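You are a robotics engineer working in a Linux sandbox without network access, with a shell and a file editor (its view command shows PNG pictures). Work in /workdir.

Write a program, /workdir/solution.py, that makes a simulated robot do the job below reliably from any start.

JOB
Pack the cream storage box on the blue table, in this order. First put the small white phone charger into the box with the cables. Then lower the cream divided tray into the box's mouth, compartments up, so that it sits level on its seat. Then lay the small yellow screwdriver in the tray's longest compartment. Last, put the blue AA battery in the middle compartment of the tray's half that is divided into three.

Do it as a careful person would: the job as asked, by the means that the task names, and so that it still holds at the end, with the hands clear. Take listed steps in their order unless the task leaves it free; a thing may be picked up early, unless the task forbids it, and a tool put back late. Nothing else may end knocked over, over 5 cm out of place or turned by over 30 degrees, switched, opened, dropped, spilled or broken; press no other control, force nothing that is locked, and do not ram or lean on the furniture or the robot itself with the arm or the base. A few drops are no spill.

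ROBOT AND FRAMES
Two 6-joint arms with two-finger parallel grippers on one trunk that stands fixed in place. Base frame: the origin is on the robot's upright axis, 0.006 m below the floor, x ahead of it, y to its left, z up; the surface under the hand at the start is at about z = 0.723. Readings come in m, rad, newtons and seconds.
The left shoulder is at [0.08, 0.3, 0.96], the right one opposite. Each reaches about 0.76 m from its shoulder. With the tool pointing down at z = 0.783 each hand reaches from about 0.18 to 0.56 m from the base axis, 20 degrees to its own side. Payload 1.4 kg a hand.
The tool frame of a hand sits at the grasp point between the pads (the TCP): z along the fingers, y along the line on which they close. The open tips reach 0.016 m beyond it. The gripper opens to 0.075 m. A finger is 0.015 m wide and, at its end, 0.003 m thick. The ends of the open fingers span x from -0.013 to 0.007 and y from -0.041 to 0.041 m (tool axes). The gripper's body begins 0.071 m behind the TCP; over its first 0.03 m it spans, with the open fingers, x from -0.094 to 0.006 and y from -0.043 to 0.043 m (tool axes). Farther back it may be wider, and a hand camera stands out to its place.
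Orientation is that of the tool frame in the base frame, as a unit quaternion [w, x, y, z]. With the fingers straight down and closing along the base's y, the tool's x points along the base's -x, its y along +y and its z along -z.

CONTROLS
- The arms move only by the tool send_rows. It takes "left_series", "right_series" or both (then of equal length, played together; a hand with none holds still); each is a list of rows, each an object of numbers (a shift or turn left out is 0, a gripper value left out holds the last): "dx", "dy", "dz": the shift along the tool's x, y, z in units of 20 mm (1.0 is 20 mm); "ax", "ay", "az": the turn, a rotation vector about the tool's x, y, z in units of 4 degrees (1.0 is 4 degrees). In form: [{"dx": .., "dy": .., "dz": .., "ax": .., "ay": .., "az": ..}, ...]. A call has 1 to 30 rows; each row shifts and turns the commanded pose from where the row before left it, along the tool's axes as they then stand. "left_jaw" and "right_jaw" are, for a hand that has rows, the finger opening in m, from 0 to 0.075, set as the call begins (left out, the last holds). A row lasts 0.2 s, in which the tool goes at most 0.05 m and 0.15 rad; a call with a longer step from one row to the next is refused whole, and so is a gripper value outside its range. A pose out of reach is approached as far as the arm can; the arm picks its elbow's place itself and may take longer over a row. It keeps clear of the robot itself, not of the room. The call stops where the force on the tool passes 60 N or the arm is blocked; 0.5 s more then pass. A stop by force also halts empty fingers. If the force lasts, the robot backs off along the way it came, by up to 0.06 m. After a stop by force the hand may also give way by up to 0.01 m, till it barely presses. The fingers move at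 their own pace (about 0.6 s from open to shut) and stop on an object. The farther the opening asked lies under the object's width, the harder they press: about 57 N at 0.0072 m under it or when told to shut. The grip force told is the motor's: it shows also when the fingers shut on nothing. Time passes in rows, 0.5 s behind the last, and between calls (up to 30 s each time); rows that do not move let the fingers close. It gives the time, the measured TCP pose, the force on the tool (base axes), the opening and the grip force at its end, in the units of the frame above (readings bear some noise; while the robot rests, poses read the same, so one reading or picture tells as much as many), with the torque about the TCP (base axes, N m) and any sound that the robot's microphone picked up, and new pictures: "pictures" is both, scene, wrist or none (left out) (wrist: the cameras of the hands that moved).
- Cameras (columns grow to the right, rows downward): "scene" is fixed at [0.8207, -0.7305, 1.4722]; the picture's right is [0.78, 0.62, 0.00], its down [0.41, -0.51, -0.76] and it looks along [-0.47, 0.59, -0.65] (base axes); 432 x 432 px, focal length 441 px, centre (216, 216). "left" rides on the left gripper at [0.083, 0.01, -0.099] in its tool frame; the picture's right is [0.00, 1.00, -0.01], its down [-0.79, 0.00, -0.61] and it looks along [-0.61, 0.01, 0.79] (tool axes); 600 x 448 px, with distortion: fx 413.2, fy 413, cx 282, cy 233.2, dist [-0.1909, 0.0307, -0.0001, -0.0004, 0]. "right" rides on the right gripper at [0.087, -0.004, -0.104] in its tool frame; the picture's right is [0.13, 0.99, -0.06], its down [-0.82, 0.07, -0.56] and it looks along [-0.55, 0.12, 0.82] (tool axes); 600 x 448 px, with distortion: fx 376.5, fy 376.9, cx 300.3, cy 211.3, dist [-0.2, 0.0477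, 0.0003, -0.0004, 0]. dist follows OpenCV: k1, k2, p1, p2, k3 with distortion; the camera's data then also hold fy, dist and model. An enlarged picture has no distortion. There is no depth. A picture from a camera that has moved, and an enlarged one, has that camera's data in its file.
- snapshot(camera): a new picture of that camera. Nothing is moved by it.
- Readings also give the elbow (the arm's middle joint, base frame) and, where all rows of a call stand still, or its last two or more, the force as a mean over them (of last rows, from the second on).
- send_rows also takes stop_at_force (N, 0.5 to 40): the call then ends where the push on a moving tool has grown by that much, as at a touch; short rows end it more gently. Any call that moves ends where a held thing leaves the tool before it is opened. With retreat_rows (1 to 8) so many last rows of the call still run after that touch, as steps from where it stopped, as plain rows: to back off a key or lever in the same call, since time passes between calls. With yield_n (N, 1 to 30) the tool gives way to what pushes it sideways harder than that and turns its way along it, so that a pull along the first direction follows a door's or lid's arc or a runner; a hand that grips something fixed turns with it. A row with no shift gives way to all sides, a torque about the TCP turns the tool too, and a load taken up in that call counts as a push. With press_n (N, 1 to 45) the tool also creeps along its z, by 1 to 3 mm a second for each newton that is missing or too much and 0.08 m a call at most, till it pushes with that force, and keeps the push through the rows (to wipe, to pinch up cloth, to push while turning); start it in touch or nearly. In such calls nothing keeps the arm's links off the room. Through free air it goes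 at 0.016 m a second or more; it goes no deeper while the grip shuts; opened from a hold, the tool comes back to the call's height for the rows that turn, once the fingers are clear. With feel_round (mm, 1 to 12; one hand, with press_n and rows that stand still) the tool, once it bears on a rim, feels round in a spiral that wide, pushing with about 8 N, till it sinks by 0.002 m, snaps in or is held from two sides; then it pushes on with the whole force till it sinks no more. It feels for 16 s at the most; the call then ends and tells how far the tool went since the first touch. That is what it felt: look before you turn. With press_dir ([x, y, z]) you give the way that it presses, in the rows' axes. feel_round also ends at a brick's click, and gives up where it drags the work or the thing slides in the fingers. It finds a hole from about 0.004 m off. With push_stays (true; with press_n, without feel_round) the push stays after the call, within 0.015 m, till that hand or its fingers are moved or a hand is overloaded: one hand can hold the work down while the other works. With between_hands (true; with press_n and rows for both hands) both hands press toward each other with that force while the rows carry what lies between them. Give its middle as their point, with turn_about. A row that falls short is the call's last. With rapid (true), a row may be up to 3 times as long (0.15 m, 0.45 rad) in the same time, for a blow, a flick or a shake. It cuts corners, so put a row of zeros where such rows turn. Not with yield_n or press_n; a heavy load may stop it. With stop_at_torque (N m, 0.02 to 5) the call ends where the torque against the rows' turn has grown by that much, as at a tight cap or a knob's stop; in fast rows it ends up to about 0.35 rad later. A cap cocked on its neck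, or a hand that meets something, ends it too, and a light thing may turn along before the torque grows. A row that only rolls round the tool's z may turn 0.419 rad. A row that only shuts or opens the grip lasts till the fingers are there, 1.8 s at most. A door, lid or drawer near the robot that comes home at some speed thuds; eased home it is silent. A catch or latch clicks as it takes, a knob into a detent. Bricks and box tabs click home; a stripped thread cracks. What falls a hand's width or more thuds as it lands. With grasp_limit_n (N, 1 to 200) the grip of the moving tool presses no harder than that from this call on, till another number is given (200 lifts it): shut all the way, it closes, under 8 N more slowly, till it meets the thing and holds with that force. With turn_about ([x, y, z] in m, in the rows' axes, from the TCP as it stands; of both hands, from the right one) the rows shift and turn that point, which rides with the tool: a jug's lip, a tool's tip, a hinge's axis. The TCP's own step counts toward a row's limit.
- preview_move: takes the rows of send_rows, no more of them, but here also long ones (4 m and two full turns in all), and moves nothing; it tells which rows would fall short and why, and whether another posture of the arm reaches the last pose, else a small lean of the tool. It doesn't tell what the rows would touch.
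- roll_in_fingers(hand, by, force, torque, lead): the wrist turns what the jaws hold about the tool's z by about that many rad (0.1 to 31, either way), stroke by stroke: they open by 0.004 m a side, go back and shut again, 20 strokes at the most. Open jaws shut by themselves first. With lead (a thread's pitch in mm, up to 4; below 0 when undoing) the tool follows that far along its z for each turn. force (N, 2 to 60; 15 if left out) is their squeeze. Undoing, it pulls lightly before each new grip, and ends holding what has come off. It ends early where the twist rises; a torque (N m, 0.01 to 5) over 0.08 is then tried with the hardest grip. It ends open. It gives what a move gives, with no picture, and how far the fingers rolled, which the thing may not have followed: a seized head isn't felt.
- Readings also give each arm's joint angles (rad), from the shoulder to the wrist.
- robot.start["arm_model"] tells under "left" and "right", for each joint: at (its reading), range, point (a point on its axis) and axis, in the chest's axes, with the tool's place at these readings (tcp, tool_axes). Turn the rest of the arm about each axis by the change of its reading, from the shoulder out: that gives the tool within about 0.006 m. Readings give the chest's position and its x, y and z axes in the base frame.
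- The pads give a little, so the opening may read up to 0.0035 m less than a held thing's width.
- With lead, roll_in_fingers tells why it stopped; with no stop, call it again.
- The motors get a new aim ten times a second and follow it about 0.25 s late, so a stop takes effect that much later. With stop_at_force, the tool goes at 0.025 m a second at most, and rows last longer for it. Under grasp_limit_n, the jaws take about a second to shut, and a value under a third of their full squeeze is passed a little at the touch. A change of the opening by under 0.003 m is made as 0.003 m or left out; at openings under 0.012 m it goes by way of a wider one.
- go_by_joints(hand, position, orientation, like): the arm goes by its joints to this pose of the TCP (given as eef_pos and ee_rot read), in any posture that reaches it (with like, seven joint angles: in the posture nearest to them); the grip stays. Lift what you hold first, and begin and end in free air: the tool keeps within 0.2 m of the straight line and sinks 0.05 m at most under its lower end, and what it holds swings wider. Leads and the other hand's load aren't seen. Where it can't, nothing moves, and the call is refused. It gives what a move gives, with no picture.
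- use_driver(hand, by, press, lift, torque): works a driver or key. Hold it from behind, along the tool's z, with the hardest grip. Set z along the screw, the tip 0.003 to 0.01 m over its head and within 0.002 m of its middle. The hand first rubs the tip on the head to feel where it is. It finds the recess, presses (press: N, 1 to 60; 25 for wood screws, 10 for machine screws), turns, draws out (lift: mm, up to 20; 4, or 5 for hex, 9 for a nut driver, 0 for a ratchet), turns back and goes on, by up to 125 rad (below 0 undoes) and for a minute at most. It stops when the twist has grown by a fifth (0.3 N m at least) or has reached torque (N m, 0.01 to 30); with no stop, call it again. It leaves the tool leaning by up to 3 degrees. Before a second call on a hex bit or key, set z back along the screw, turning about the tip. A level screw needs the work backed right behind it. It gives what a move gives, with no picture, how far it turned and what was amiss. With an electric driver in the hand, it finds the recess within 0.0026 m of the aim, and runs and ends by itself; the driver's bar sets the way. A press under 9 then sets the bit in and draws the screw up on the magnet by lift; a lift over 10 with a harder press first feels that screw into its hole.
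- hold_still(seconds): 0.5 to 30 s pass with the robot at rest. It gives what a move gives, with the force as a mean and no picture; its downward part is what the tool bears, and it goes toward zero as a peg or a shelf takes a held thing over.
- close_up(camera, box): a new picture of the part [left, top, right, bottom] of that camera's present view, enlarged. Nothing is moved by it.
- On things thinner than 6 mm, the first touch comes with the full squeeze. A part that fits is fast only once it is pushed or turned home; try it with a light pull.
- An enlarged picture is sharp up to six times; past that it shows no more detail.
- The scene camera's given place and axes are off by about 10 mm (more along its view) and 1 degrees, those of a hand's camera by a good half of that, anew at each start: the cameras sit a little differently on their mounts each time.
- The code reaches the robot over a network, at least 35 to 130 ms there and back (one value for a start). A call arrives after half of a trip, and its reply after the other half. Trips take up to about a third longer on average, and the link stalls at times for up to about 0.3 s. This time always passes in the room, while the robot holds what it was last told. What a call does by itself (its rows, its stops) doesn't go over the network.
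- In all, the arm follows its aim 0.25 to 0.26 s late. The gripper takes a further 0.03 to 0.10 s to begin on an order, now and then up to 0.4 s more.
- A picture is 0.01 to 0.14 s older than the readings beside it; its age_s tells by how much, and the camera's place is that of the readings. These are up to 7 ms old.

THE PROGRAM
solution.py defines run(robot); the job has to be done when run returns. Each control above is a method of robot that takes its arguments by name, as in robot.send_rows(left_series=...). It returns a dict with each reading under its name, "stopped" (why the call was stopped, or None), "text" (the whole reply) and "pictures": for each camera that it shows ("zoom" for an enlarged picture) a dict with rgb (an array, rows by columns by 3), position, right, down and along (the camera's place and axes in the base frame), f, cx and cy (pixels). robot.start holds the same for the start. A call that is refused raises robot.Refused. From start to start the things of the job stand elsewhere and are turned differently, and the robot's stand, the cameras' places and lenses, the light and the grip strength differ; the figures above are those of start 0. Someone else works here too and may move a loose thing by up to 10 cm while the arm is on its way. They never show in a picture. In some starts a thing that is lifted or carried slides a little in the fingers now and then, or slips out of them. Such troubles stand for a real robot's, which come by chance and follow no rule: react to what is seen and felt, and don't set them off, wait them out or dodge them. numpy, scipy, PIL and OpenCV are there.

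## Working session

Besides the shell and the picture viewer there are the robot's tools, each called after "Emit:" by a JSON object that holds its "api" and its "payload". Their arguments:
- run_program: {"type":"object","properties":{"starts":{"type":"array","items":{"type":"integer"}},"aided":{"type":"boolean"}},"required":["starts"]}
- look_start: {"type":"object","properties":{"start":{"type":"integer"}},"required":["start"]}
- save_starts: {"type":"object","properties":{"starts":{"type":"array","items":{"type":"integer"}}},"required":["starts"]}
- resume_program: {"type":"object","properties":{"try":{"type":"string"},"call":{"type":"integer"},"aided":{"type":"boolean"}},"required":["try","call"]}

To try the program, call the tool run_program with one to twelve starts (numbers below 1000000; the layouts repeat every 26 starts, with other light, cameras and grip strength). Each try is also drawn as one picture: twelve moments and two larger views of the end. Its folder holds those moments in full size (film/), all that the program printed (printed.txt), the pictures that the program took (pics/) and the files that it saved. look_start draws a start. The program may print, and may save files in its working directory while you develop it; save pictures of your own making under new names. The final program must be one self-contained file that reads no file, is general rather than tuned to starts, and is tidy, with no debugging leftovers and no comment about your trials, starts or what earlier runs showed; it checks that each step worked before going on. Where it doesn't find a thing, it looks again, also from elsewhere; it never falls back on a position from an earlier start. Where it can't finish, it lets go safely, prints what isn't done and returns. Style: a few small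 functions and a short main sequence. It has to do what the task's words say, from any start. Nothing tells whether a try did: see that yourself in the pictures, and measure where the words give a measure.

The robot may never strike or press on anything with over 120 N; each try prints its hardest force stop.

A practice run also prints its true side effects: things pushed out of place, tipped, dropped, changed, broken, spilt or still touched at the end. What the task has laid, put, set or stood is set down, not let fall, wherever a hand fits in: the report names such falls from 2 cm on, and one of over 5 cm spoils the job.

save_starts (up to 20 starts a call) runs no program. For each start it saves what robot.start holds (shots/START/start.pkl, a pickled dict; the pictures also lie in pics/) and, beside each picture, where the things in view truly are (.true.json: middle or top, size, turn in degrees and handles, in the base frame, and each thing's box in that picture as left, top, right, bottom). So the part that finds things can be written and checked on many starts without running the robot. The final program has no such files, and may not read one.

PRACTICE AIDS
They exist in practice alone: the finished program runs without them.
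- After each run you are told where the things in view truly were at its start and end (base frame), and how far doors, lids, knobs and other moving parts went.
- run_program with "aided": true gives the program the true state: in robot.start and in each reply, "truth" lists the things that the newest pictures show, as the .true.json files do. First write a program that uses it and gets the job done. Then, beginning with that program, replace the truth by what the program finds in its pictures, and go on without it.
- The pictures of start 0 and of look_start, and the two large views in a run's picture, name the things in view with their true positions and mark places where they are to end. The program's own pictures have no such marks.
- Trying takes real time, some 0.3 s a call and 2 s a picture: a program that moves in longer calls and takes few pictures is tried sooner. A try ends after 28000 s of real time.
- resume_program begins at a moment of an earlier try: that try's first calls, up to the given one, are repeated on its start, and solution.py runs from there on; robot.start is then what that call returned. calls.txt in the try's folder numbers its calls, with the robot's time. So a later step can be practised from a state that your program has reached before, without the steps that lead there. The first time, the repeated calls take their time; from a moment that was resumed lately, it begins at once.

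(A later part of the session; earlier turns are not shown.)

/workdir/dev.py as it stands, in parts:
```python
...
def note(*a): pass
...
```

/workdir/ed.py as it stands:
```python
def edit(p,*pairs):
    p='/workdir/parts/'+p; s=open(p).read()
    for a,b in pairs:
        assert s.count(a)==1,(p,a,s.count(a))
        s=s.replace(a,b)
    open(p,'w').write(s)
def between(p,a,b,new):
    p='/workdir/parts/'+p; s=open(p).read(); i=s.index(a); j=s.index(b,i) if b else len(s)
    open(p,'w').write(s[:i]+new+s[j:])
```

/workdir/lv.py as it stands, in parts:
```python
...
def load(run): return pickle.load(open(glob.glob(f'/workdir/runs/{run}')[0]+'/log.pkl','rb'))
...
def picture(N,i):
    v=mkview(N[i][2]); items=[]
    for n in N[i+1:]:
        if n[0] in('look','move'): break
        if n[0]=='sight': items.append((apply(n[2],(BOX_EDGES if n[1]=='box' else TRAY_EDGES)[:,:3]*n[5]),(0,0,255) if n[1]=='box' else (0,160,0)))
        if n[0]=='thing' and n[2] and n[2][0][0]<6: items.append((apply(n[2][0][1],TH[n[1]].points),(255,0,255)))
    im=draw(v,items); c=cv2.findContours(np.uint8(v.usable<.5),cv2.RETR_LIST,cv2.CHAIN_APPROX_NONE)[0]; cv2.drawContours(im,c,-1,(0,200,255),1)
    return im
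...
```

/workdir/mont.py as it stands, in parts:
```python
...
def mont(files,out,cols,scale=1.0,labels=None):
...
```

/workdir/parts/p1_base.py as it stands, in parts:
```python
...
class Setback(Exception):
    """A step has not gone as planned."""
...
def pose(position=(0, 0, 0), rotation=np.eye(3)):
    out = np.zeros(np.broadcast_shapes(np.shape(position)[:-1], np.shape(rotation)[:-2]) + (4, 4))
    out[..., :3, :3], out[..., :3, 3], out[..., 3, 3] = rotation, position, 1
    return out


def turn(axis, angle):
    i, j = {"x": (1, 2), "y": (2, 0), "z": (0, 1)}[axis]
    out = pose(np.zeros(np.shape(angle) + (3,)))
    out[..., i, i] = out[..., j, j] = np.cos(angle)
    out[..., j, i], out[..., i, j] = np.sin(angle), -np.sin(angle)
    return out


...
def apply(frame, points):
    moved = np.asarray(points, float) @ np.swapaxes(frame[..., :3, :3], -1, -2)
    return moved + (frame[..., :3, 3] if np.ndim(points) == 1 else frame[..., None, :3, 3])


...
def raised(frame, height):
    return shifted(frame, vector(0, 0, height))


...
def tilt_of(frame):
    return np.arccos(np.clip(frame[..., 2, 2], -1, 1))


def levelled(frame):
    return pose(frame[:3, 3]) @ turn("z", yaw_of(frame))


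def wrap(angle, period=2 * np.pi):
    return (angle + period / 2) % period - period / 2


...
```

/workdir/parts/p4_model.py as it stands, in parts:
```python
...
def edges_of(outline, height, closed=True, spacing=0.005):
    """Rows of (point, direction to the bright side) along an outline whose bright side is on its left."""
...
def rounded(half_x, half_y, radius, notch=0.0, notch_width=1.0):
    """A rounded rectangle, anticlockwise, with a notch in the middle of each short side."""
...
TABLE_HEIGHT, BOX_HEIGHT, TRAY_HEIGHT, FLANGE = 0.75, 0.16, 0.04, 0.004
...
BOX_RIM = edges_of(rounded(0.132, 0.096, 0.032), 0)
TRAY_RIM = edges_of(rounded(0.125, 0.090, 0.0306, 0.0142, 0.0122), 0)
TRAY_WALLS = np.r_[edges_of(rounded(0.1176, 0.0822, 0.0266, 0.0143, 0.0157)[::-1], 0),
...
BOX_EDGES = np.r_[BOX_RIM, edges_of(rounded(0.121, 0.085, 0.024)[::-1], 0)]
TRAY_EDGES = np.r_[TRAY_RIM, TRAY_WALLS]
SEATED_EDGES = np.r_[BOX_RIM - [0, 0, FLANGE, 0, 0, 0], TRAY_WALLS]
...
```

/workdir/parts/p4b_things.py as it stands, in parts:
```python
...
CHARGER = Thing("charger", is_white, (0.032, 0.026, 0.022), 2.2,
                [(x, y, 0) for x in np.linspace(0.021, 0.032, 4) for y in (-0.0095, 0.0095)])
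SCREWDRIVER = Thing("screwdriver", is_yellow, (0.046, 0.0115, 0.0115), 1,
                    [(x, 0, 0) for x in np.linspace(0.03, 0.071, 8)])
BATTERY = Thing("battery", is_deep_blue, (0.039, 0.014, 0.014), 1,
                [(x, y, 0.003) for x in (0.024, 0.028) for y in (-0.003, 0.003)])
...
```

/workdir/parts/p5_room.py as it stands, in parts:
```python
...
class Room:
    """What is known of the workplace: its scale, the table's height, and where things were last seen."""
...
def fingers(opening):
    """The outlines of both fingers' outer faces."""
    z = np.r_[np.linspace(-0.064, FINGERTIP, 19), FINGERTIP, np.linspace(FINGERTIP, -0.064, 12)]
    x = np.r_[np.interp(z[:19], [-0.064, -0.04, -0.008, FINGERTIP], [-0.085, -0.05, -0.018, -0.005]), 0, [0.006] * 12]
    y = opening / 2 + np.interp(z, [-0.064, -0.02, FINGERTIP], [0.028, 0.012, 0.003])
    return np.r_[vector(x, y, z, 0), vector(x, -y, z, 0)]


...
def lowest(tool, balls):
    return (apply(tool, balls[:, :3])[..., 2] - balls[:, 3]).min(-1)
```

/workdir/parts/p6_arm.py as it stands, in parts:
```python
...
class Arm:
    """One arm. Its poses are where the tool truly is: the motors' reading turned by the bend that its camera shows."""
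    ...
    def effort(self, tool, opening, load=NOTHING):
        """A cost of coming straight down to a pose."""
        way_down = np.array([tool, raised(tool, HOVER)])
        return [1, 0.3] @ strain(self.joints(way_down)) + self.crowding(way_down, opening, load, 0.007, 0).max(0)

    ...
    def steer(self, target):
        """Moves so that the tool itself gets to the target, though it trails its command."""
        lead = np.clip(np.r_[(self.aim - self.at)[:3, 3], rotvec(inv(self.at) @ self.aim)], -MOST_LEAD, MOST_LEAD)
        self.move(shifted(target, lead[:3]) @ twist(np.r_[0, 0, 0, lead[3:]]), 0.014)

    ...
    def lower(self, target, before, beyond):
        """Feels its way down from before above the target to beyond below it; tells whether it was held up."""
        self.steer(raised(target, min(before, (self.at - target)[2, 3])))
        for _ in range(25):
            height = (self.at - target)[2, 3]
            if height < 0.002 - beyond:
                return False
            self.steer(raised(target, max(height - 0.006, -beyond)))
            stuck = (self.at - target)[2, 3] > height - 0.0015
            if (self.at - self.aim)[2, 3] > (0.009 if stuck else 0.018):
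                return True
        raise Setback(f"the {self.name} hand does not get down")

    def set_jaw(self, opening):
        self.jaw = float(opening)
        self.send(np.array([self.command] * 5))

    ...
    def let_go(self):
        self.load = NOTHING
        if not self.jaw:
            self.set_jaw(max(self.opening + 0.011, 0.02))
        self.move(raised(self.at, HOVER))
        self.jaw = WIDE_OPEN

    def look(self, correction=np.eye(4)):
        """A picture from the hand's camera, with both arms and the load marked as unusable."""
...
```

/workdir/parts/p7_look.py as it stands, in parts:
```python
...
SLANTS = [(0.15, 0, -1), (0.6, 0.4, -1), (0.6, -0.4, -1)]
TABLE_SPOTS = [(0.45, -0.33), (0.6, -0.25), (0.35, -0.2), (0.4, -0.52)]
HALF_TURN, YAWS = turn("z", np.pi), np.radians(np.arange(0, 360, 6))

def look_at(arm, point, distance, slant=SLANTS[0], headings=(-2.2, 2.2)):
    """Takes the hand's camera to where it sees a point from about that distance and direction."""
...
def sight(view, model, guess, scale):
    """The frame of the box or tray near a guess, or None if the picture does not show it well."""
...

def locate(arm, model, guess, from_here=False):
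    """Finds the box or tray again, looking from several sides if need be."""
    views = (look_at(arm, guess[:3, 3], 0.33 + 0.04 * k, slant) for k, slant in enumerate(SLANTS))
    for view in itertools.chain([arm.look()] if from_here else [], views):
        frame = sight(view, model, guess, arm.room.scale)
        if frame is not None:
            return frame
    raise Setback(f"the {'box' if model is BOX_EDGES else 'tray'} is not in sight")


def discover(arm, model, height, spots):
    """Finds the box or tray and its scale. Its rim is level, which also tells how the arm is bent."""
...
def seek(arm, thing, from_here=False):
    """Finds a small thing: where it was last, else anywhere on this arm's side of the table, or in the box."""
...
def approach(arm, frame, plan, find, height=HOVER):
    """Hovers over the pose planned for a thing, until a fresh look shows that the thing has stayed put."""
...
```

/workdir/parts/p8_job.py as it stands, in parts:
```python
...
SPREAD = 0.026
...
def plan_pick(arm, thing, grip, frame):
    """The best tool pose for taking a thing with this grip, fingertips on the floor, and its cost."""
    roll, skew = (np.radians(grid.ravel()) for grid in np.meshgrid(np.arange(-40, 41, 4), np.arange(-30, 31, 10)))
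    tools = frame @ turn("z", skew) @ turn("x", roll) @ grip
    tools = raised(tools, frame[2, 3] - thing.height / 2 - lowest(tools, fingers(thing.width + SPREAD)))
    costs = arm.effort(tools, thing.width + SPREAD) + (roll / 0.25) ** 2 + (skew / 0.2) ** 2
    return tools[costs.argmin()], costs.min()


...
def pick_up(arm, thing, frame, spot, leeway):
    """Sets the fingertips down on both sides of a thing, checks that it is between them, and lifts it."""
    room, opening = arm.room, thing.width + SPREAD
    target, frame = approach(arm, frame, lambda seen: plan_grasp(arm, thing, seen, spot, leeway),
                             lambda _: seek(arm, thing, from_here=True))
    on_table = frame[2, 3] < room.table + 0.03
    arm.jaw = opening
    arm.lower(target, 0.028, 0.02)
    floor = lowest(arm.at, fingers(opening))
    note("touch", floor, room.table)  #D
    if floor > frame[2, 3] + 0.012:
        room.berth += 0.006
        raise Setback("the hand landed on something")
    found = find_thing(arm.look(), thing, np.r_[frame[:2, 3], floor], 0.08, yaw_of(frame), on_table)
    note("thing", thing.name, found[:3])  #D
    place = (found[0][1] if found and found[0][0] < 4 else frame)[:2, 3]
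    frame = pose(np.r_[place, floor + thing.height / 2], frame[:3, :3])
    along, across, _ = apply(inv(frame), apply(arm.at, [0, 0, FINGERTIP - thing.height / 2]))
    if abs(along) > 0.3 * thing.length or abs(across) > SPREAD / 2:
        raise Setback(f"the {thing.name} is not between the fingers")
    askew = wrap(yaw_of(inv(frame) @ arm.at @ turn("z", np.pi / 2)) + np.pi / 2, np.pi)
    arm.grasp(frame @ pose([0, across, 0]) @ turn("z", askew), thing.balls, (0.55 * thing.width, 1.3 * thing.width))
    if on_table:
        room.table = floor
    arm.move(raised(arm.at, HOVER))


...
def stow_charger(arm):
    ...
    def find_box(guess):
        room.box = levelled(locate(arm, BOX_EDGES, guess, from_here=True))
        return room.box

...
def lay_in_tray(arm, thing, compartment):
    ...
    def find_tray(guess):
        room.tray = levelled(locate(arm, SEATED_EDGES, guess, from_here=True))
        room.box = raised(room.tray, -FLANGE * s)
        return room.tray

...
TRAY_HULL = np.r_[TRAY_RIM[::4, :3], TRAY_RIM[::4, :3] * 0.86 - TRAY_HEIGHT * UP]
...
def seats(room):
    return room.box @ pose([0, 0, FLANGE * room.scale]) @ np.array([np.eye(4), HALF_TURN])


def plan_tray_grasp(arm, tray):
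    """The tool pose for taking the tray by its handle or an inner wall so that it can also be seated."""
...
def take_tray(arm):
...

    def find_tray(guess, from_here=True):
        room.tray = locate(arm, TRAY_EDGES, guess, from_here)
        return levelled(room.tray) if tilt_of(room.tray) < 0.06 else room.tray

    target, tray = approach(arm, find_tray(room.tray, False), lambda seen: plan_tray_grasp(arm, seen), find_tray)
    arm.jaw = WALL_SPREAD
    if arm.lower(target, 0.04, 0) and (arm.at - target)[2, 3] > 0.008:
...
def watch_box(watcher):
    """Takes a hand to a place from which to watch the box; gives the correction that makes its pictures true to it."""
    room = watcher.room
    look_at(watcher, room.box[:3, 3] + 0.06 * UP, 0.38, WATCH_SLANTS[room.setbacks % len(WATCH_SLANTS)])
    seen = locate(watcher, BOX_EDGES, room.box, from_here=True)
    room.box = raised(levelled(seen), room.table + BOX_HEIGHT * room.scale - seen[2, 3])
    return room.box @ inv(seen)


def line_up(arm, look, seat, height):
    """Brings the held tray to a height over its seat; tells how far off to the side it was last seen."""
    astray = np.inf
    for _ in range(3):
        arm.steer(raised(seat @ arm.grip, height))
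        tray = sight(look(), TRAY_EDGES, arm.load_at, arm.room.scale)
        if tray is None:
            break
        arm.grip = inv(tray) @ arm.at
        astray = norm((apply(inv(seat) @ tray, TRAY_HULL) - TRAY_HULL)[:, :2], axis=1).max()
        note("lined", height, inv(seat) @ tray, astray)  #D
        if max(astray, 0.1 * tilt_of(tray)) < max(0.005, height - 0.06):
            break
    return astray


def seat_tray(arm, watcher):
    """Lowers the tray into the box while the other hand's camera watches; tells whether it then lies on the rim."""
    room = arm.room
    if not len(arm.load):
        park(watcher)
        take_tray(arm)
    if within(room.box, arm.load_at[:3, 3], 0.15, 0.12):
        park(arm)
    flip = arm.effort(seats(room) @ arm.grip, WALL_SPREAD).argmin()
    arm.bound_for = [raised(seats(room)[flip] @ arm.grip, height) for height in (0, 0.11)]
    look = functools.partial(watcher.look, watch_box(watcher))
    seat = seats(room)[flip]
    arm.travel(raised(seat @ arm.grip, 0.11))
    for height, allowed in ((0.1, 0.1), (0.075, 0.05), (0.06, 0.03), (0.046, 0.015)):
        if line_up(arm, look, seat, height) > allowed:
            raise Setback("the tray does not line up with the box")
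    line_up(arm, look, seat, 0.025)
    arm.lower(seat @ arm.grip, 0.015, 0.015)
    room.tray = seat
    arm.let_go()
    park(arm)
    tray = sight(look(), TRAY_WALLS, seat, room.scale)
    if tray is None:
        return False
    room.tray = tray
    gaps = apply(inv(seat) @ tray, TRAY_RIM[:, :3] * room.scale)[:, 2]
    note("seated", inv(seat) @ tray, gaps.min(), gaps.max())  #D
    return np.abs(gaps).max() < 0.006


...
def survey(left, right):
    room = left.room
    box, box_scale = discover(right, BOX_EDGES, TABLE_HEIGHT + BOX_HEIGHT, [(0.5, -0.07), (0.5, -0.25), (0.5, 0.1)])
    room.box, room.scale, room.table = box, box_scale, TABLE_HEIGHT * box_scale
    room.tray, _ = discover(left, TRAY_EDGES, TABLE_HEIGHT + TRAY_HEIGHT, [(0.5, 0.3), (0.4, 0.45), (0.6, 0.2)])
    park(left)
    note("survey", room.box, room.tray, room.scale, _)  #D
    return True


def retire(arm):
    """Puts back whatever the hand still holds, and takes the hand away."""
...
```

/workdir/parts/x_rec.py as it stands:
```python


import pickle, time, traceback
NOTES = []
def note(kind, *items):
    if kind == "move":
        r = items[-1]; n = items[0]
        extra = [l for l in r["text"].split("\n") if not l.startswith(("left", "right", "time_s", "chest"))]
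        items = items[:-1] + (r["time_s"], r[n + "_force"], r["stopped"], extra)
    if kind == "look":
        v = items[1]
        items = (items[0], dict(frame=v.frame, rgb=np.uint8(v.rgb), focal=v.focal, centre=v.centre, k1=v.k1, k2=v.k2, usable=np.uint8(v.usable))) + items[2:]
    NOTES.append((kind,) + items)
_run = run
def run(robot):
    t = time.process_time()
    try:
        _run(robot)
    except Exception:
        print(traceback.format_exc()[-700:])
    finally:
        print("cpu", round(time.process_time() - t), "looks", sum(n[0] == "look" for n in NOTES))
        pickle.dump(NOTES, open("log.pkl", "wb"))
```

```bash
cd /workdir && cat build.py && python - <<'EOF'
from lv import *
for r in sorted(glob.glob('runs/0[01][019]_start*')):
    N=load(r[5:]); o=[]
    for i,n in enumerate(N):
        if n[0]=='thing' and n[2]: F=n[2][0][1]
        if n[0]=='grasp' and n[1]!='tray' and n[2] is not None:
            t=n[2]; o.append('%s r%.0f l%.0f'%(n[1][0],np.degrees(np.arcsin(t[2,1])),np.degrees(np.arcsin(t[2,0]))))
    print(r[5:],o)
EOF
```

```text
import glob,sys
s=''.join(open(f).read() for f in sorted(glob.glob('/workdir/parts/p*.py')))
if 'dev' in sys.argv: s+=open('/workdir/parts/x_rec.py').read()
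else: s=''.join(l for l in s.splitlines(True) if not l.rstrip().endswith('#D'))
for extra in sys.argv[2:]: s+=open(extra).read()
compile(s,'s','exec'); open('/workdir/solution.py','w').write(s); print(len(s.splitlines()),'lines')
009_start2 ['c r0 l-0', 'c r0 l-0', 's r0 l-38', 'b r4 l-12']
009_start3 ['c r0 l-0', 's r0 l-12', 'b r0 l-0']
009_start5 ['c r0 l-0', 's r-12 l-12', 'b r4 l-12', 'b r12 l-12', 'b r12 l-12', 'b r12 l-12', 'b r8 l-12']
009_start7 ['c r0 l12', 's r0 l-12', 'b r-16 l-24']
010_start10 ['c r0 l-0', 's r0 l-0', 'b r0 l-0']
010_start11 ['c r24 l-11', 's r0 l-38', 'b r0 l-25']
010_start12 ['c r16 l-24', 'c r16 l-24', 'c r16 l-24', 'c r16 l-24', 'c r16 l-24', 'c r16 l-24', 'c r16 l-24']
010_start6 ['c r12 l-12', 's r0 l-0', 'b r0 l-0']
010_start8 ['c r0 l-0', 's r0 l12', 'b r12 l-12']
010_start9 ['c r0 l-0', 's r12 l-24', 'b r4 l-12']
011_start12 ['c r4 l-38', 's r28 l11']
011_start13 ['c r0 l-0', 's r0 l-12', 'b r0 l-0']
011_start14 ['c r0 l-12', 's r0 l-0', 'b r0 l-0']
011_start15 ['c r12 l-0', 's r0 l-0', 'b r0 l-0']
011_start16 ['c r0 l-0', 's r-12 l-24', 'b r0 l-0']
011_start17 ['c r0 l-0', 'c r0 l-0', 's r0 l-0', 'b r0 l-0']
```

```bash
cd /workdir && python - <<'EOF'
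from ed import *
edit('p4_model.py',("TRAY_RIM = edges_of(rounded(0.125, 0.090, 0.0306, 0.0142, 0.0122), 0)","TRAY_RIM = edges_of(rounded(0.1258, 0.0908, 0.0314, 0.0142, 0.0122), -FLANGE / 2)"))
edit('p7_look.py',
("TABLE_SPOTS = [(0.45, -0.33), (0.6, -0.25), (0.35, -0.2), (0.4, -0.52)]","TABLE_SPOTS = [(0.45, -0.33), (0.66, -0.33), (0.33, -0.17), (0.37, -0.52)]"),
('''def locate(arm, model, guess, from_here=False):
    """Finds the box or tray again, looking from several sides if need be."""
    views = (look_at(arm, guess[:3, 3], 0.33 + 0.04 * k, slant) for k, slant in enumerate(SLANTS))
    for view in itertools.chain([arm.look()] if from_here else [], views):
''','''def locate(arm, model, guesses, from_here=True):
    """Finds the box or tray again near one of the guesses, looking from several sides if need be."""
    views = ((look_at(arm, guess[:3, 3], 0.33 + 0.04 * k, slant), guess)
             for k, slant in enumerate(SLANTS) for guess in guesses)
    for view, guess in itertools.chain([(arm.look(), guesses[0])] if from_here else [], views):
'''))
edit('p8_job.py',
("np.meshgrid(np.arange(-40, 41, 4), np.arange(-30, 31, 10))","np.meshgrid(np.arange(-27, 28, 3), np.arange(-40, 41, 8))"),
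("+ (roll / 0.25) ** 2 + (skew / 0.2) ** 2","+ (roll / 0.25) ** 2 + (roll / 0.2) ** 4 + (skew / 0.2) ** 2"),
("    askew = wrap(","    arm.jaw = thing.width + SPREAD / 3\n    arm.lower(arm.at, 0, 0.012)\n    askew = wrap("),
("locate(arm, BOX_EDGES, guess, from_here=True)","locate(arm, BOX_EDGES, [guess])"),
("locate(arm, SEATED_EDGES, guess, from_here=True)","locate(arm, SEATED_EDGES, [guess])"),
("locate(watcher, BOX_EDGES, room.box, from_here=True)","locate(watcher, BOX_EDGES, [room.box])"),
('''    def find_tray(guess, from_here=True):
        room.tray = locate(arm, TRAY_EDGES, guess, from_here)
        return levelled(room.tray) if tilt_of(room.tray) < 0.06 else room.tray

    target, tray = approach(arm, find_tray(room.tray, False), lambda seen: plan_tray_grasp(arm, seen), find_tray)
''','''    def find_tray(*guesses):
        room.tray = locate(arm, TRAY_EDGES, guesses, from_here=len(guesses) == 1)
        return levelled(room.tray) if tilt_of(room.tray) < 0.06 else room.tray

    fallen = [pose(np.r_[spot, room.table + TRAY_HEIGHT]) for spot in TRAY_SPOTS]
    target, tray = approach(arm, find_tray(room.tray, *fallen, room.box), functools.partial(plan_tray_grasp, arm), find_tray)
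'''),
("discover(right, BOX_EDGES, TABLE_HEIGHT + BOX_HEIGHT, [(0.5, -0.07), (0.5, -0.25), (0.5, 0.1)])","discover(right, BOX_EDGES, TABLE_HEIGHT + BOX_HEIGHT, BOX_SPOTS)"),
("[(0.5, 0.3), (0.4, 0.45), (0.6, 0.2)]","TRAY_SPOTS"))
edit('p7_look.py',("HALF_TURN, YAWS =","BOX_SPOTS, TRAY_SPOTS = [(0.5, -0.07), (0.5, -0.25), (0.5, 0.1)], [(0.5, 0.3), (0.4, 0.45), (0.6, 0.2), (0.4, 0.15)]\nHALF_TURN, YAWS ="))
between('p8_job.py','def line_up(','def seat_tray(','''def line_up(arm, look, seat, height):
    """Brings the held tray to a height over its seat; tells how far from there it was last seen."""
    goal, astray = raised(seat, height), np.inf
    for _ in range(3):
        arm.steer(goal @ arm.grip)
        tray = sight(look(), TRAY_EDGES, arm.load_at, arm.room.scale)
        if tray is None:
            break
        arm.grip = inv(tray) @ arm.at
        astray = np.abs((apply(inv(goal) @ tray, TRAY_HULL) - TRAY_HULL) * [1, 1, 0.5]).max()
        note("lined", height, inv(seat) @ tray, astray)  #D
        if astray < max(0.003, height - 0.06, 0.031 - height) or (arm.at - arm.aim)[2, 3] > 0.012:
            break
    return astray


''')
edit('p8_job.py',('''    for height, allowed in ((0.1, 0.1), (0.075, 0.05), (0.06, 0.03), (0.046, 0.015)):
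        if line_up(arm, look, seat, height) > allowed:
            raise Setback("the tray does not line up with the box")
    line_up(arm, look, seat, 0.025)
''','''    for height, allowed in ((0.1, 0.1), (0.075, 0.05), (0.058, 0.03), (0.046, 0.015), (0.025, 0.015), (0.014, 0.01)):
        if line_up(arm, look, seat, height) > allowed:
            raise Setback("the tray does not go into the box")
'''))
EOF
sed -n '/^def seat_tray/,/^# ----/p' parts/p8_job.py
```

```text
def seat_tray(arm, watcher):
    """Lowers the tray into the box while the other hand's camera watches; tells whether it then lies on the rim."""
    room = arm.room
    if not len(arm.load):
        park(watcher)
        take_tray(arm)
    if within(room.box, arm.load_at[:3, 3], 0.15, 0.12):
        park(arm)
    flip = arm.effort(seats(room) @ arm.grip, WALL_SPREAD).argmin()
    arm.bound_for = [raised(seats(room)[flip] @ arm.grip, height) for height in (0, 0.11)]
    look = functools.partial(watcher.look, watch_box(watcher))
    seat = seats(room)[flip]
    arm.travel(raised(seat @ arm.grip, 0.11))
    for height, allowed in ((0.1, 0.1), (0.075, 0.05), (0.058, 0.03), (0.046, 0.015), (0.025, 0.015), (0.014, 0.01)):
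        if line_up(arm, look, seat, height) > allowed:
            raise Setback("the tray does not go into the box")
    arm.lower(seat @ arm.grip, 0.015, 0.015)
    room.tray = seat
    arm.let_go()
    park(arm)
    tray = sight(look(), TRAY_WALLS, seat, room.scale)
    if tray is None:
        return False
    room.tray = tray
    gaps = apply(inv(seat) @ tray, TRAY_RIM[:, :3] * room.scale)[:, 2]
    note("seated", inv(seat) @ tray, gaps.min(), gaps.max())  #D
    return np.abs(gaps).max() < 0.006


# ---------------------------------------------------------------- the job
```

```bash
cd /workdir && python - <<'EOF'
from ed import *
between('p8_job.py','def line_up(','def seat_tray(','''def offsets(tray, goal):
    """How far each point of the tray's hull is from where the goal frame has it."""
    return np.abs(apply(inv(goal) @ tray, TRAY_HULL) - TRAY_HULL)


def line_up(arm, look, goal, wanted):
    """Steers the held tray toward a goal until it is seen as near as wanted; tells how near it was last."""
    astray = np.inf
    for _ in range(4):
        arm.steer(goal @ arm.grip)
        tray = sight(look(), TRAY_EDGES, arm.load_at, arm.room.scale)
        if tray is None:
            break
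        arm.grip, astray = inv(tray) @ arm.at, (offsets(tray, goal) * [1, 1, 0.5]).max()
        seat = raised(goal, seats(arm.room)[0, 2, 3] - goal[2, 3])  #D
        note("lined", goal[2, 3] - seat[2, 3], inv(seat) @ tray, astray)  #D
        if astray < wanted or (arm.at - arm.aim)[2, 3] > 0.015:
            break
    return astray


''')
edit('p8_job.py',('''    for height, allowed in ((0.1, 0.1), (0.075, 0.05), (0.058, 0.03), (0.046, 0.015), (0.025, 0.015), (0.014, 0.01)):
        if line_up(arm, look, seat, height) > allowed:
            raise Setback("the tray does not go into the box")
''','''    for height, wanted in ((0.1, 0.04), (0.075, 0.015), (0.058, 0.005), (0.046, 0.003)):
        if line_up(arm, look, raised(seat, height), wanted) > 5 * wanted:
            raise Setback("the tray does not line up with the box")
    line_up(arm, look, raised(seat, 0.018), 0.005)
    if offsets(arm.load_at, seat).max() > 0.03:
        raise Setback("the tray is caught on the rim")
'''),
('''    gaps = apply(inv(seat) @ tray, TRAY_RIM[:, :3] * room.scale)[:, 2]
''','''    gaps = (apply(inv(seat) @ tray, TRAY_HULL) - TRAY_HULL)[:, 2]  #D
'''),
("    return np.abs(gaps).max() < 0.006","    return offsets(tray, seat)[:, 2].max() < 0.006"))
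EOF
cat > parts/x_exp.py <<'EOF'


def _run(robot):
    room = Room()
    left, right = Arm(robot, "left", room), Arm(robot, "right", room)
    left.other, right.other = right, left
    box, s = discover(right, BOX_EDGES, TABLE_HEIGHT + BOX_HEIGHT, BOX_SPOTS)
    room.box, room.scale, room.table = box, s, TABLE_HEIGHT * s
    global plan_pick
    plain = plan_pick
    def forced(skew):
        def f(arm, thing, grip, frame):
            roll = np.radians(np.arange(-27, 28, 3))
            tools = frame @ turn("z", np.radians(skew)) @ turn("x", roll) @ grip
            tools = raised(tools, frame[2, 3] - thing.height / 2 - lowest(tools, fingers(thing.width + SPREAD)))
            costs = arm.effort(tools, thing.width + SPREAD) + (roll / 0.25) ** 2 + (roll / 0.2) ** 4
            return tools[costs.argmin()], costs.min()
        return f
    for thing, skew in ((SCREWDRIVER, None), (SCREWDRIVER, 40), (BATTERY, None), (BATTERY, -40), (CHARGER, -32)):
        plan_pick = plain if skew is None else (lambda *a, k=skew: min(forced(k)(*a), forced(-k)(*a), key=lambda o: o[1]))
        try:
            pick_up(right, thing, seek(right, thing), room.box @ pose([0, 0, -0.03]), 0.02)
            right.look()
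            note("held", thing.name, right.load_at, right.opening)
        except Setback as e:
            print(thing.name, skew, e); note("setback", str(e))
            right.let_go()
        retire(right)
EOF
python build.py dev parts/x_exp.py
```

```text
1196 lines
```

Emit:
{"api": "run_program", "payload": {"starts": [12,5], "aided": true}}

```text
start 12: the program ran to its end; ended at 245 s after 161 calls; force stops 0; side effects: none; picture: runs/012_start12/film.png
truly, at the start (base frame, m): phone charger middle [0.515, -0.277, 0.798], turned 61.0 degrees; divided tray middle [0.588, 0.272, 0.808], turned -16.0 degrees; tray seat in the storage box's mouth top [0.567, -0.071, 0.916], turned -3.0 degrees; small screwdriver middle [0.718, -0.341, 0.793], turned 63.0 degrees; long tray compartment top [0.609, 0.222, 0.79], turned -16.0 degrees; aa battery middle [0.615, -0.265, 0.795], turned -120.0 degrees; middle tray compartment top [0.608, 0.31, 0.79], turned -16.0 degrees; hot air blower middle [0.57, 0.012, 0.851], turned -4.0 degrees; blower cord middle [0.589, 0.017, 0.855]; coiled cable jack middle [0.501, -0.082, 0.873], turned 15.0 degrees; storage box middle [0.567, -0.071, 0.87], turned -3.0 degrees; coiled black cable middle [0.54, -0.084, 0.872]; thin black cable middle [0.534, -0.101, 0.86]; monitor power adapter middle [0.52, -0.109, 0.84], turned 89.0 degrees; grey cable middle [0.519, -0.159, 0.855]; black audio cable middle [0.528, -0.163, 0.862]
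truly, at the end (base frame, m): phone charger middle [0.512, -0.281, 0.798], turned 86.0 degrees; divided tray middle [0.588, 0.272, 0.808], turned -16.0 degrees; tray seat in the storage box's mouth top [0.566, -0.07, 0.916], turned -3.0 degrees; small screwdriver middle [0.741, -0.359, 0.793], turned 23.0 degrees; long tray compartment top [0.609, 0.222, 0.79], turned -16.0 degrees; aa battery middle [0.609, -0.252, 0.795], turned -156.0 degrees; middle tray compartment top [0.608, 0.31, 0.79], turned -16.0 degrees; hot air blower middle [0.57, 0.013, 0.851], turned -4.0 degrees; blower cord middle [0.589, 0.018, 0.855]; coiled cable jack middle [0.501, -0.082, 0.873], turned 15.0 degrees; storage box middle [0.566, -0.07, 0.87], turned -3.0 degrees; coiled black cable middle [0.539, -0.083, 0.872]; thin black cable middle [0.534, -0.1, 0.86]; monitor power adapter middle [0.519, -0.108, 0.84], turned 88.0 degrees; black audio cable middle [0.527, -0.162, 0.862]; grey cable middle [0.519, -0.159, 0.855]
screwdriver None the screwdriver is not between the fingers
cpu 18 looks 27

start 5: the program ran to its end; ended at 244 s after 165 calls; force stops 0; side effects: none; picture: runs/012_start5/film.png
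truly, at the start (base frame, m): phone charger middle [0.532, -0.37, 0.802], turned -160.0 degrees; divided tray middle [0.458, 0.28, 0.811], turned 14.0 degrees; tray seat in the storage box's mouth top [0.511, -0.022, 0.921], turned -11.0 degrees; small screwdriver middle [0.604, -0.346, 0.796], turned 101.0 degrees; long tray compartment top [0.502, 0.247, 0.793], turned 14.0 degrees; aa battery middle [0.525, -0.229, 0.798], turned -24.0 degrees; middle tray compartment top [0.456, 0.324, 0.793], turned 14.0 degrees; hot air blower middle [0.528, 0.059, 0.859], turned -6.0 degrees; blower cord middle [0.544, 0.062, 0.873]; modem middle [0.506, 0.016, 0.811], turned 79.0 degrees; coiled cable jack middle [0.444, -0.024, 0.877], turned 7.0 degrees; coiled black cable middle [0.481, -0.031, 0.877]; storage box middle [0.511, -0.022, 0.875], turned -11.0 degrees; storage box lid middle [0.743, 0.341, 0.817], turned -85.0 degrees; thin black cable middle [0.474, -0.048, 0.864]; monitor power adapter middle [0.458, -0.054, 0.844], turned 81.0 degrees
truly, at the end (base frame, m): phone charger middle [0.542, -0.352, 0.802], turned -134.0 degrees; divided tray middle [0.458, 0.28, 0.811], turned 14.0 degrees; tray seat in the storage box's mouth top [0.511, -0.022, 0.921], turned -11.0 degrees; small screwdriver middle [0.643, -0.35, 0.796], turned 61.0 degrees; long tray compartment top [0.502, 0.247, 0.793], turned 14.0 degrees; aa battery middle [0.526, -0.239, 0.798], turned 19.0 degrees; middle tray compartment top [0.456, 0.324, 0.793], turned 14.0 degrees; hot air blower middle [0.528, 0.059, 0.859], turned -6.0 degrees; blower cord middle [0.544, 0.062, 0.873]; modem middle [0.506, 0.016, 0.811], turned 79.0 degrees; coiled cable jack middle [0.444, -0.024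, 0.877], turned 7.0 degrees; coiled black cable middle [0.481, -0.031, 0.877]; storage box middle [0.511, -0.022, 0.875], turned -11.0 degrees; storage box lid middle [0.743, 0.341, 0.817], turned -85.0 degrees; thin black cable middle [0.474, -0.048, 0.864]; monitor power adapter middle [0.458, -0.054, 0.844], turned 81.0 degrees
truly, parts that move: blower switch slides from 0 (shut) to 10 (open) mm: -0 at the start, -0 to -0 on the way, -0 at the end
cpu 14 looks 23
```

```bash
cd /workdir && python lv.py 012_start12 | grep -v level | tail -n +5 | cut -c1-130; python lv.py 012_start5 | grep -E "held|grasp|touch"; python - <<'EOF'
from lv import *
ims=[];lab=[]
for r in ('012_start12','012_start5'):
    N=load(r)
    for i,n in enumerate(N):
        if n[0]=='touch': ims.append(picture(N,i+2)); lab.append(r[9:]+':'+str(i+2))
        if n[0]=='held': ims.append(picture(N,i-1)); lab.append('held')
mont(ims,'v/a.png',5,.5,lab)
EOF
```

```text
18 LOOK r [429 -298 981 h86 t28]  charger 6.1[509 -285 793 y84 t0.0]  screwdriver 16.8[207 -298 788 y-84 t0.0]  battery 3.0[611 -2
24 LOOK r [601 -309 984 h116 t32]  charger 5.7[702 -285 793 y-70 t0.0]  screwdriver 0.8[708 -377 788 y62 t0.0]
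28 grasp screwdriver [702 -379 804 h38 t41] 15.44
31 LOOK r [701 -378 870 h38 t41]  charger 11.5[795 -445 793 y90 t0.0]  screwdriver 0.6[709 -363 788 y64 t0.0]
36 LOOK r [700 -369 854 h40 t40]  charger 9.0[769 -439 793 y80 t0.0]  screwdriver 0.8[713 -359 788 y64 t0.0]
44 touch 0.7993 0.7821
46 LOOK r [707 -361 822 h40 t42]  screwdriver 3.3[689 -380 805 y64 t0.0]
48 setback the screwdriver is not between the fingers
53 LOOK r [636 -350 986 h111 t34]  charger 7.2[963 -324 793 y0 t0.0]  screwdriver 0.9[709 -372 788 y62 t0.0]
57 grasp screwdriver [702 -372 804 h22 t41] 10.4
60 LOOK r [701 -372 862 h22 t41]  charger 6.8[732 -419 793 y82 t0.0]  screwdriver 0.7[710 -366 788 y64 t0.0]
73 touch 0.7855 0.7821
75 LOOK r [706 -367 808 h24 t42]  screwdriver 2.2[707 -368 791 y-116 t0.0]
82 LOOK r [709 -367 856 h24 t43]
83 held screwdriver [709 -369 842 y23 t0.9] 0.0099
97 LOOK r [550 -264 991 h106 t30]  charger 1.9[521 -277 796 y-122 t0.0]  battery 1.3[613 -278 792 y58 t0.0]
101 grasp battery [610 -283 804 h58 t38] 3.07
104 LOOK r [610 -282 867 h58 t38]  battery 2.3[618 -260 792 y58 t0.0]
108 LOOK r [614 -265 870 h58 t39]  battery 2.8[619 -256 792 y62 t0.0]
118 touch 0.7889 0.7855
120 LOOK r [619 -262 807 h62 t39]  battery 13.7[620 -258 796 y8 t0.0]
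127 LOOK r [613 -260 858 h62 t39]
128 held battery [612 -255 849 y62 t1.0] 0.0145
144 LOOK r [556 -288 989 h-93 t32]  battery 1.3[610 -267 796 y62 t0.0]
147 grasp battery [606 -271 811 h22 t40] 6.587
150 LOOK r [607 -271 880 h22 t41]  battery 3.4[611 -263 796 y80 t0.0]
153 grasp battery [608 -268 812 h40 t41] 10.35
156 LOOK r [606 -266 877 h40 t41]  battery 2.9[612 -263 796 y70 t0.0]
160 LOOK r [607 -266 867 h30 t41]  battery 1.8[609 -262 796 y64 t0.0]
173 touch 0.7876 0.7889
175 LOOK r [606 -266 810 h24 t42]  battery 3.8[612 -258 795 y66 t0.0]
182 LOOK r [603 -264 856 h24 t41]
183 held battery [606 -257 843 y24 t1.9] 0.0145
200 LOOK r [472 -310 996 h-79 t28]  charger 1.2[524 -271 799 y-122 t0.0]
203 grasp charger [524 -274 804 h90 t38] 2.908
207 LOOK r [523 -274 868 h90 t38]  charger 2.6[517 -268 799 y-126 t0.0]
219 touch 0.7891 0.7876
221 LOOK r [517 -271 806 h86 t38]  charger 9.1[518 -262 800 y-120 t0.0]
228 LOOK r [511 -270 858 h86 t39]
229 held charger [514 -268 853 y-95 t1.0] 0.0264
26 grasp screwdriver [603 -380 811 h100 t6] 1.133
41 touch 0.7906 0.7927
51 held screwdriver [610 -374 862 y100 t0.5] 0.011
70 grasp screwdriver [621 -378 809 h-120 t13] 0.846
84 touch 0.7922 0.7906
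94 held screwdriver [626 -374 860 y60 t0.2] 0.011
112 grasp battery [531 -234 810 h-22 t6] 1.152
126 touch 0.7903 0.7922
136 held battery [536 -231 853 y156 t0.5] 0.0154
157 grasp battery [527 -237 809 h18 t38] 3.059
170 touch 0.7923 0.7903
180 held battery [533 -233 848 y-162 t1.4] 0.0153
205 grasp charger [522 -378 809 h-128 t12] 0.6474
220 touch 0.7907 0.7923
230 held charger [522 -375 851 y52 t1.5] 0.0276
```

View /workdir/v/a.png

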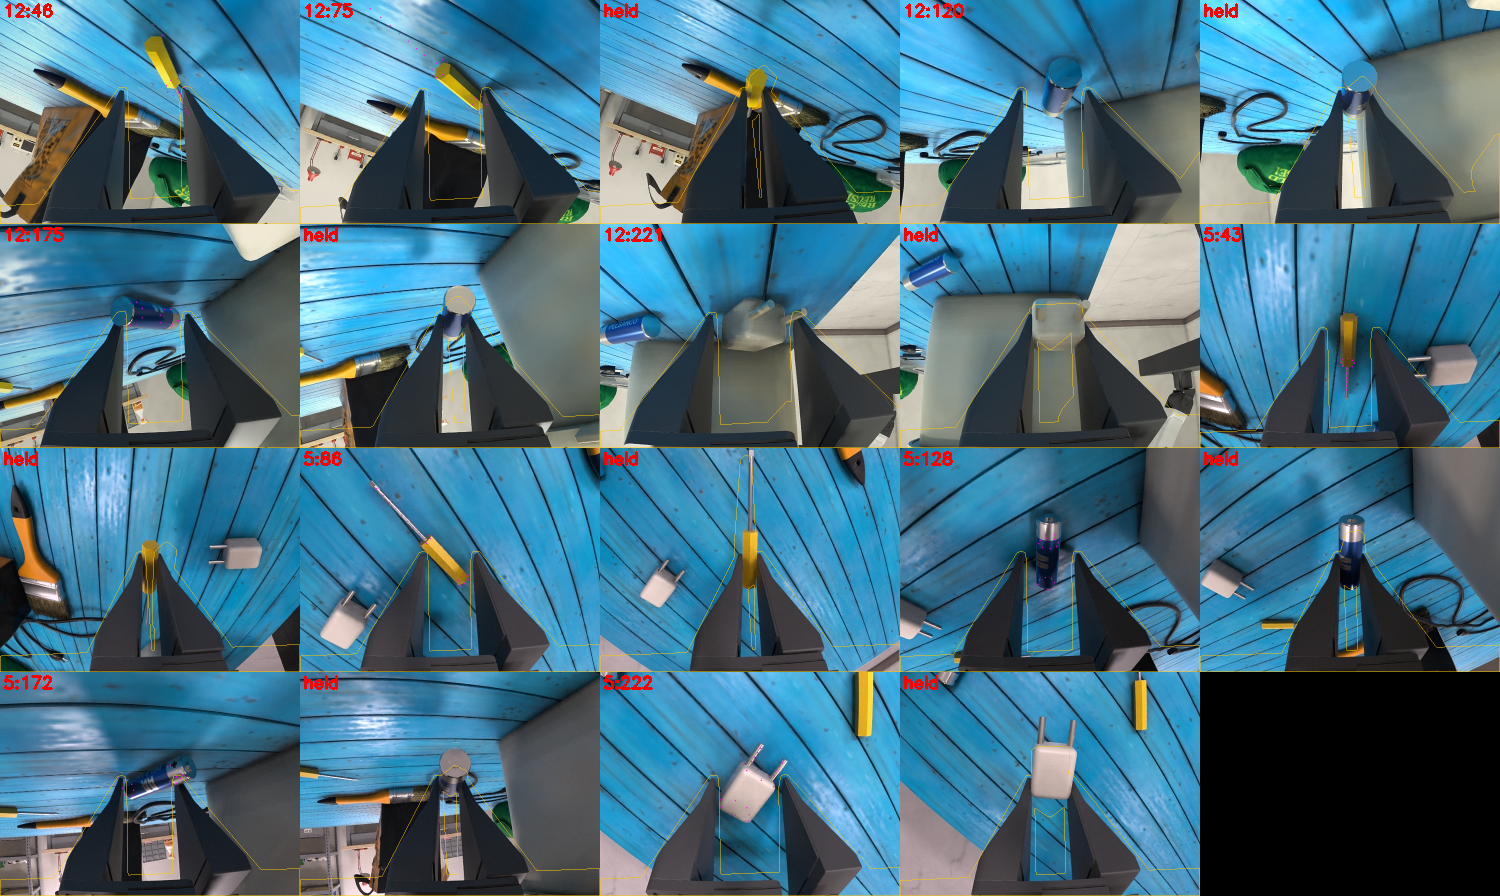

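```bash
cd /workdir && python lv.py 012_start12 28:47 m | cut -c1-110; python lv.py 012_start12 60:82 m | cut -c1-100; cat t13.py
```

```text
28 grasp screwdriver [702 -379 804 h38 t41] 15.44
29 r 21r [701 -378 869 h38 t41] lag [-0.8  1.2  5. ] 0.4 o75.0 t36  
30 r 1r [701 -378 870 h38 t41] lag [-0.7  1.2  5.2] 0.4 o75.0 t37  
31 LOOK r [701 -378 870 h38 t41]  charger 11.5[795 -445 793 y90 t0.0]  screwdriver 0.6[709 -363 788 y64 t0.0]
34 r 2r [700 -369 854 h40 t40] lag [ -2.4  -4.  -10.7] 1.4 o75.0 t39  
35 r 1r [700 -369 854 h40 t40] lag [ -2.4  -4.  -10.5] 1.4 o75.0 t39  
36 LOOK r [700 -369 854 h40 t40]  charger 9.0[769 -439 793 y80 t0.0]  screwdriver 0.8[713 -359 788 y64 t0.0]
39 r 1r [704 -363 868 h40 t42] lag [ 0.6 -2.3  4.5] 0.4 o75.0 t41  
40 r 4r [706 -361 834 h40 t41] lag [ 0.2 -2.5  5.7] 0.3 o38.1 t42  
41 r 1r [707 -361 830 h40 t42] lag [ 1.  -2.8  8.4] 0.5 o38.1 t43  
42 r 1r [706 -360 823 h40 t41] lag [ 1.  -2.1  7. ] 0.5 o38.1 t44  
43 r 1r [707 -361 822 h40 t42] lag [ 1.8 -1.8 11.6] 0.8 o38.1 t45  
44 touch 0.7993 0.7821
45 r 1r [707 -361 822 h40 t42] lag [ 1.8 -1.8 11.6] 0.8 o38.1 t45  
46 LOOK r [707 -361 822 h40 t42]

60 LOOK r [701 -372 862 h22 t41]  charger 6.8[732 -419 793 y82 t0.0]  screwdriver 0.7[710 -366 788 y
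63 r 1r [702 -368 859 h24 t41] lag [-1.8 -1.3 -5.5] 1.0 o75.0 t66  
64 r 3r [704 -366 838 h24 t42] lag [-0.7 -0.5  0.3] 0.5 o38.1 t67  
65 r 1r [703 -366 831 h24 t41] lag [-0.9  0.4 -0.6] 0.4 o38.1 t68  
66 r 1r [704 -366 832 h24 t42] lag [-0.   0.6  6.1] 0.3 o38.1 t69  
67 r 1r [703 -368 827 h24 t41] lag [-0.2 -0.3  7.3] 0.3 o38.1 t70  
68 r 1r [705 -366 823 h24 t42] lag [ 1.2 -0.   9.6] 0.5 o38.1 t70  
69 r 1r [704 -367 817 h24 t42] lag [1.6 0.  9.4] 0.6 o38.1 t71  
70 r 1r [704 -367 813 h24 t42] lag [ 2.  -0.2 11. ] 0.8 o38.1 t72  
71 r 1r [703 -367 807 h24 t41] lag [ 2.1 -0.6 11.5] 0.8 o38.1 t73  
72 r 1r [706 -367 808 h24 t42] lag [ 4.8 -0.9 18. ] 1.4 o38.1 t74  
73 touch 0.7855 0.7821
74 r 1r [706 -367 808 h24 t42] lag [ 4.8 -0.9 17.9] 1.4 o38.1 t74  
75 LOOK r [706 -367 808 h24 t42]  screwdriver 2.2[707 -368 791 y-116 t0.0]
77 r 1r [706 -367 804 h24 t42] lag [ 5.  -0.9 14.7] 1.3 o20.0 t76  
78 r 1r [709 -367 805 h23 t43] lag [ 8.5 -1.3 20.9] 2.5 o20.0 t76  
79 r 4r [711 -367 805 h23 t44] lag [10.  -1.4 21.4] 2.8 o9.9 t78  
80 r 7r [709 -367 856 h24 t43] lag [-1.7  0.2 -9.4] 0.9 o9.9 t80  
81 r 1r [709 -367 856 h24 t43] lag [-1.7  0.2 -9.6] 0.9 o9.9 t81  
from lv import *
def unbent(N):
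    A={}
    for name,y in (('left',.3),('right',-.3)):
        a=Arm.__new__(Arm); a.root=np.array([.06,y,.96]); a.bend=np.zeros(3); A[name]=a
    last=None
    for i,n in enumerate(N):
        if n[0]=='look': last=n[1]
        if n[0]=='level': A[last].bend=np.radians(n[1])
        if n[0]=='move': yield i,n,A[n[1]].joints(n[3]),A[n[1]].joints(n[4])
if __name__=='__main__':
    print(np.array(shot(8)[0]['arm_model']['left']['range']).round(3).tolist())
    for run in ['010_start8','010_start10','010_start9','009_start5','009_start7']:
        k=0
        for i,n,q,c in unbent(load(run)):
            if (c[3]>1.5 or c[2]<.37) and k<9 and n[2]>1: k+=1; print(run[4:],i,n[1][0],n[2],c.round(2),np.degrees(c-q).round(1),' '.join(n[9])[:60])
```

```bash
cd /workdir && python - <<'EOF'
from ed import *
edit('p6_arm.py',("(0.009 if stuck else 0.018)","(0.015 if stuck else 0.021)"))
edit('p8_job.py',("    arm.jaw = thing.width + SPREAD / 3\n    arm.lower(arm.at, 0, 0.012)\n","    arm.set_jaw(thing.width + SPREAD / 3)\n"))
EOF
python build.py dev
```

```text
1167 lines
```

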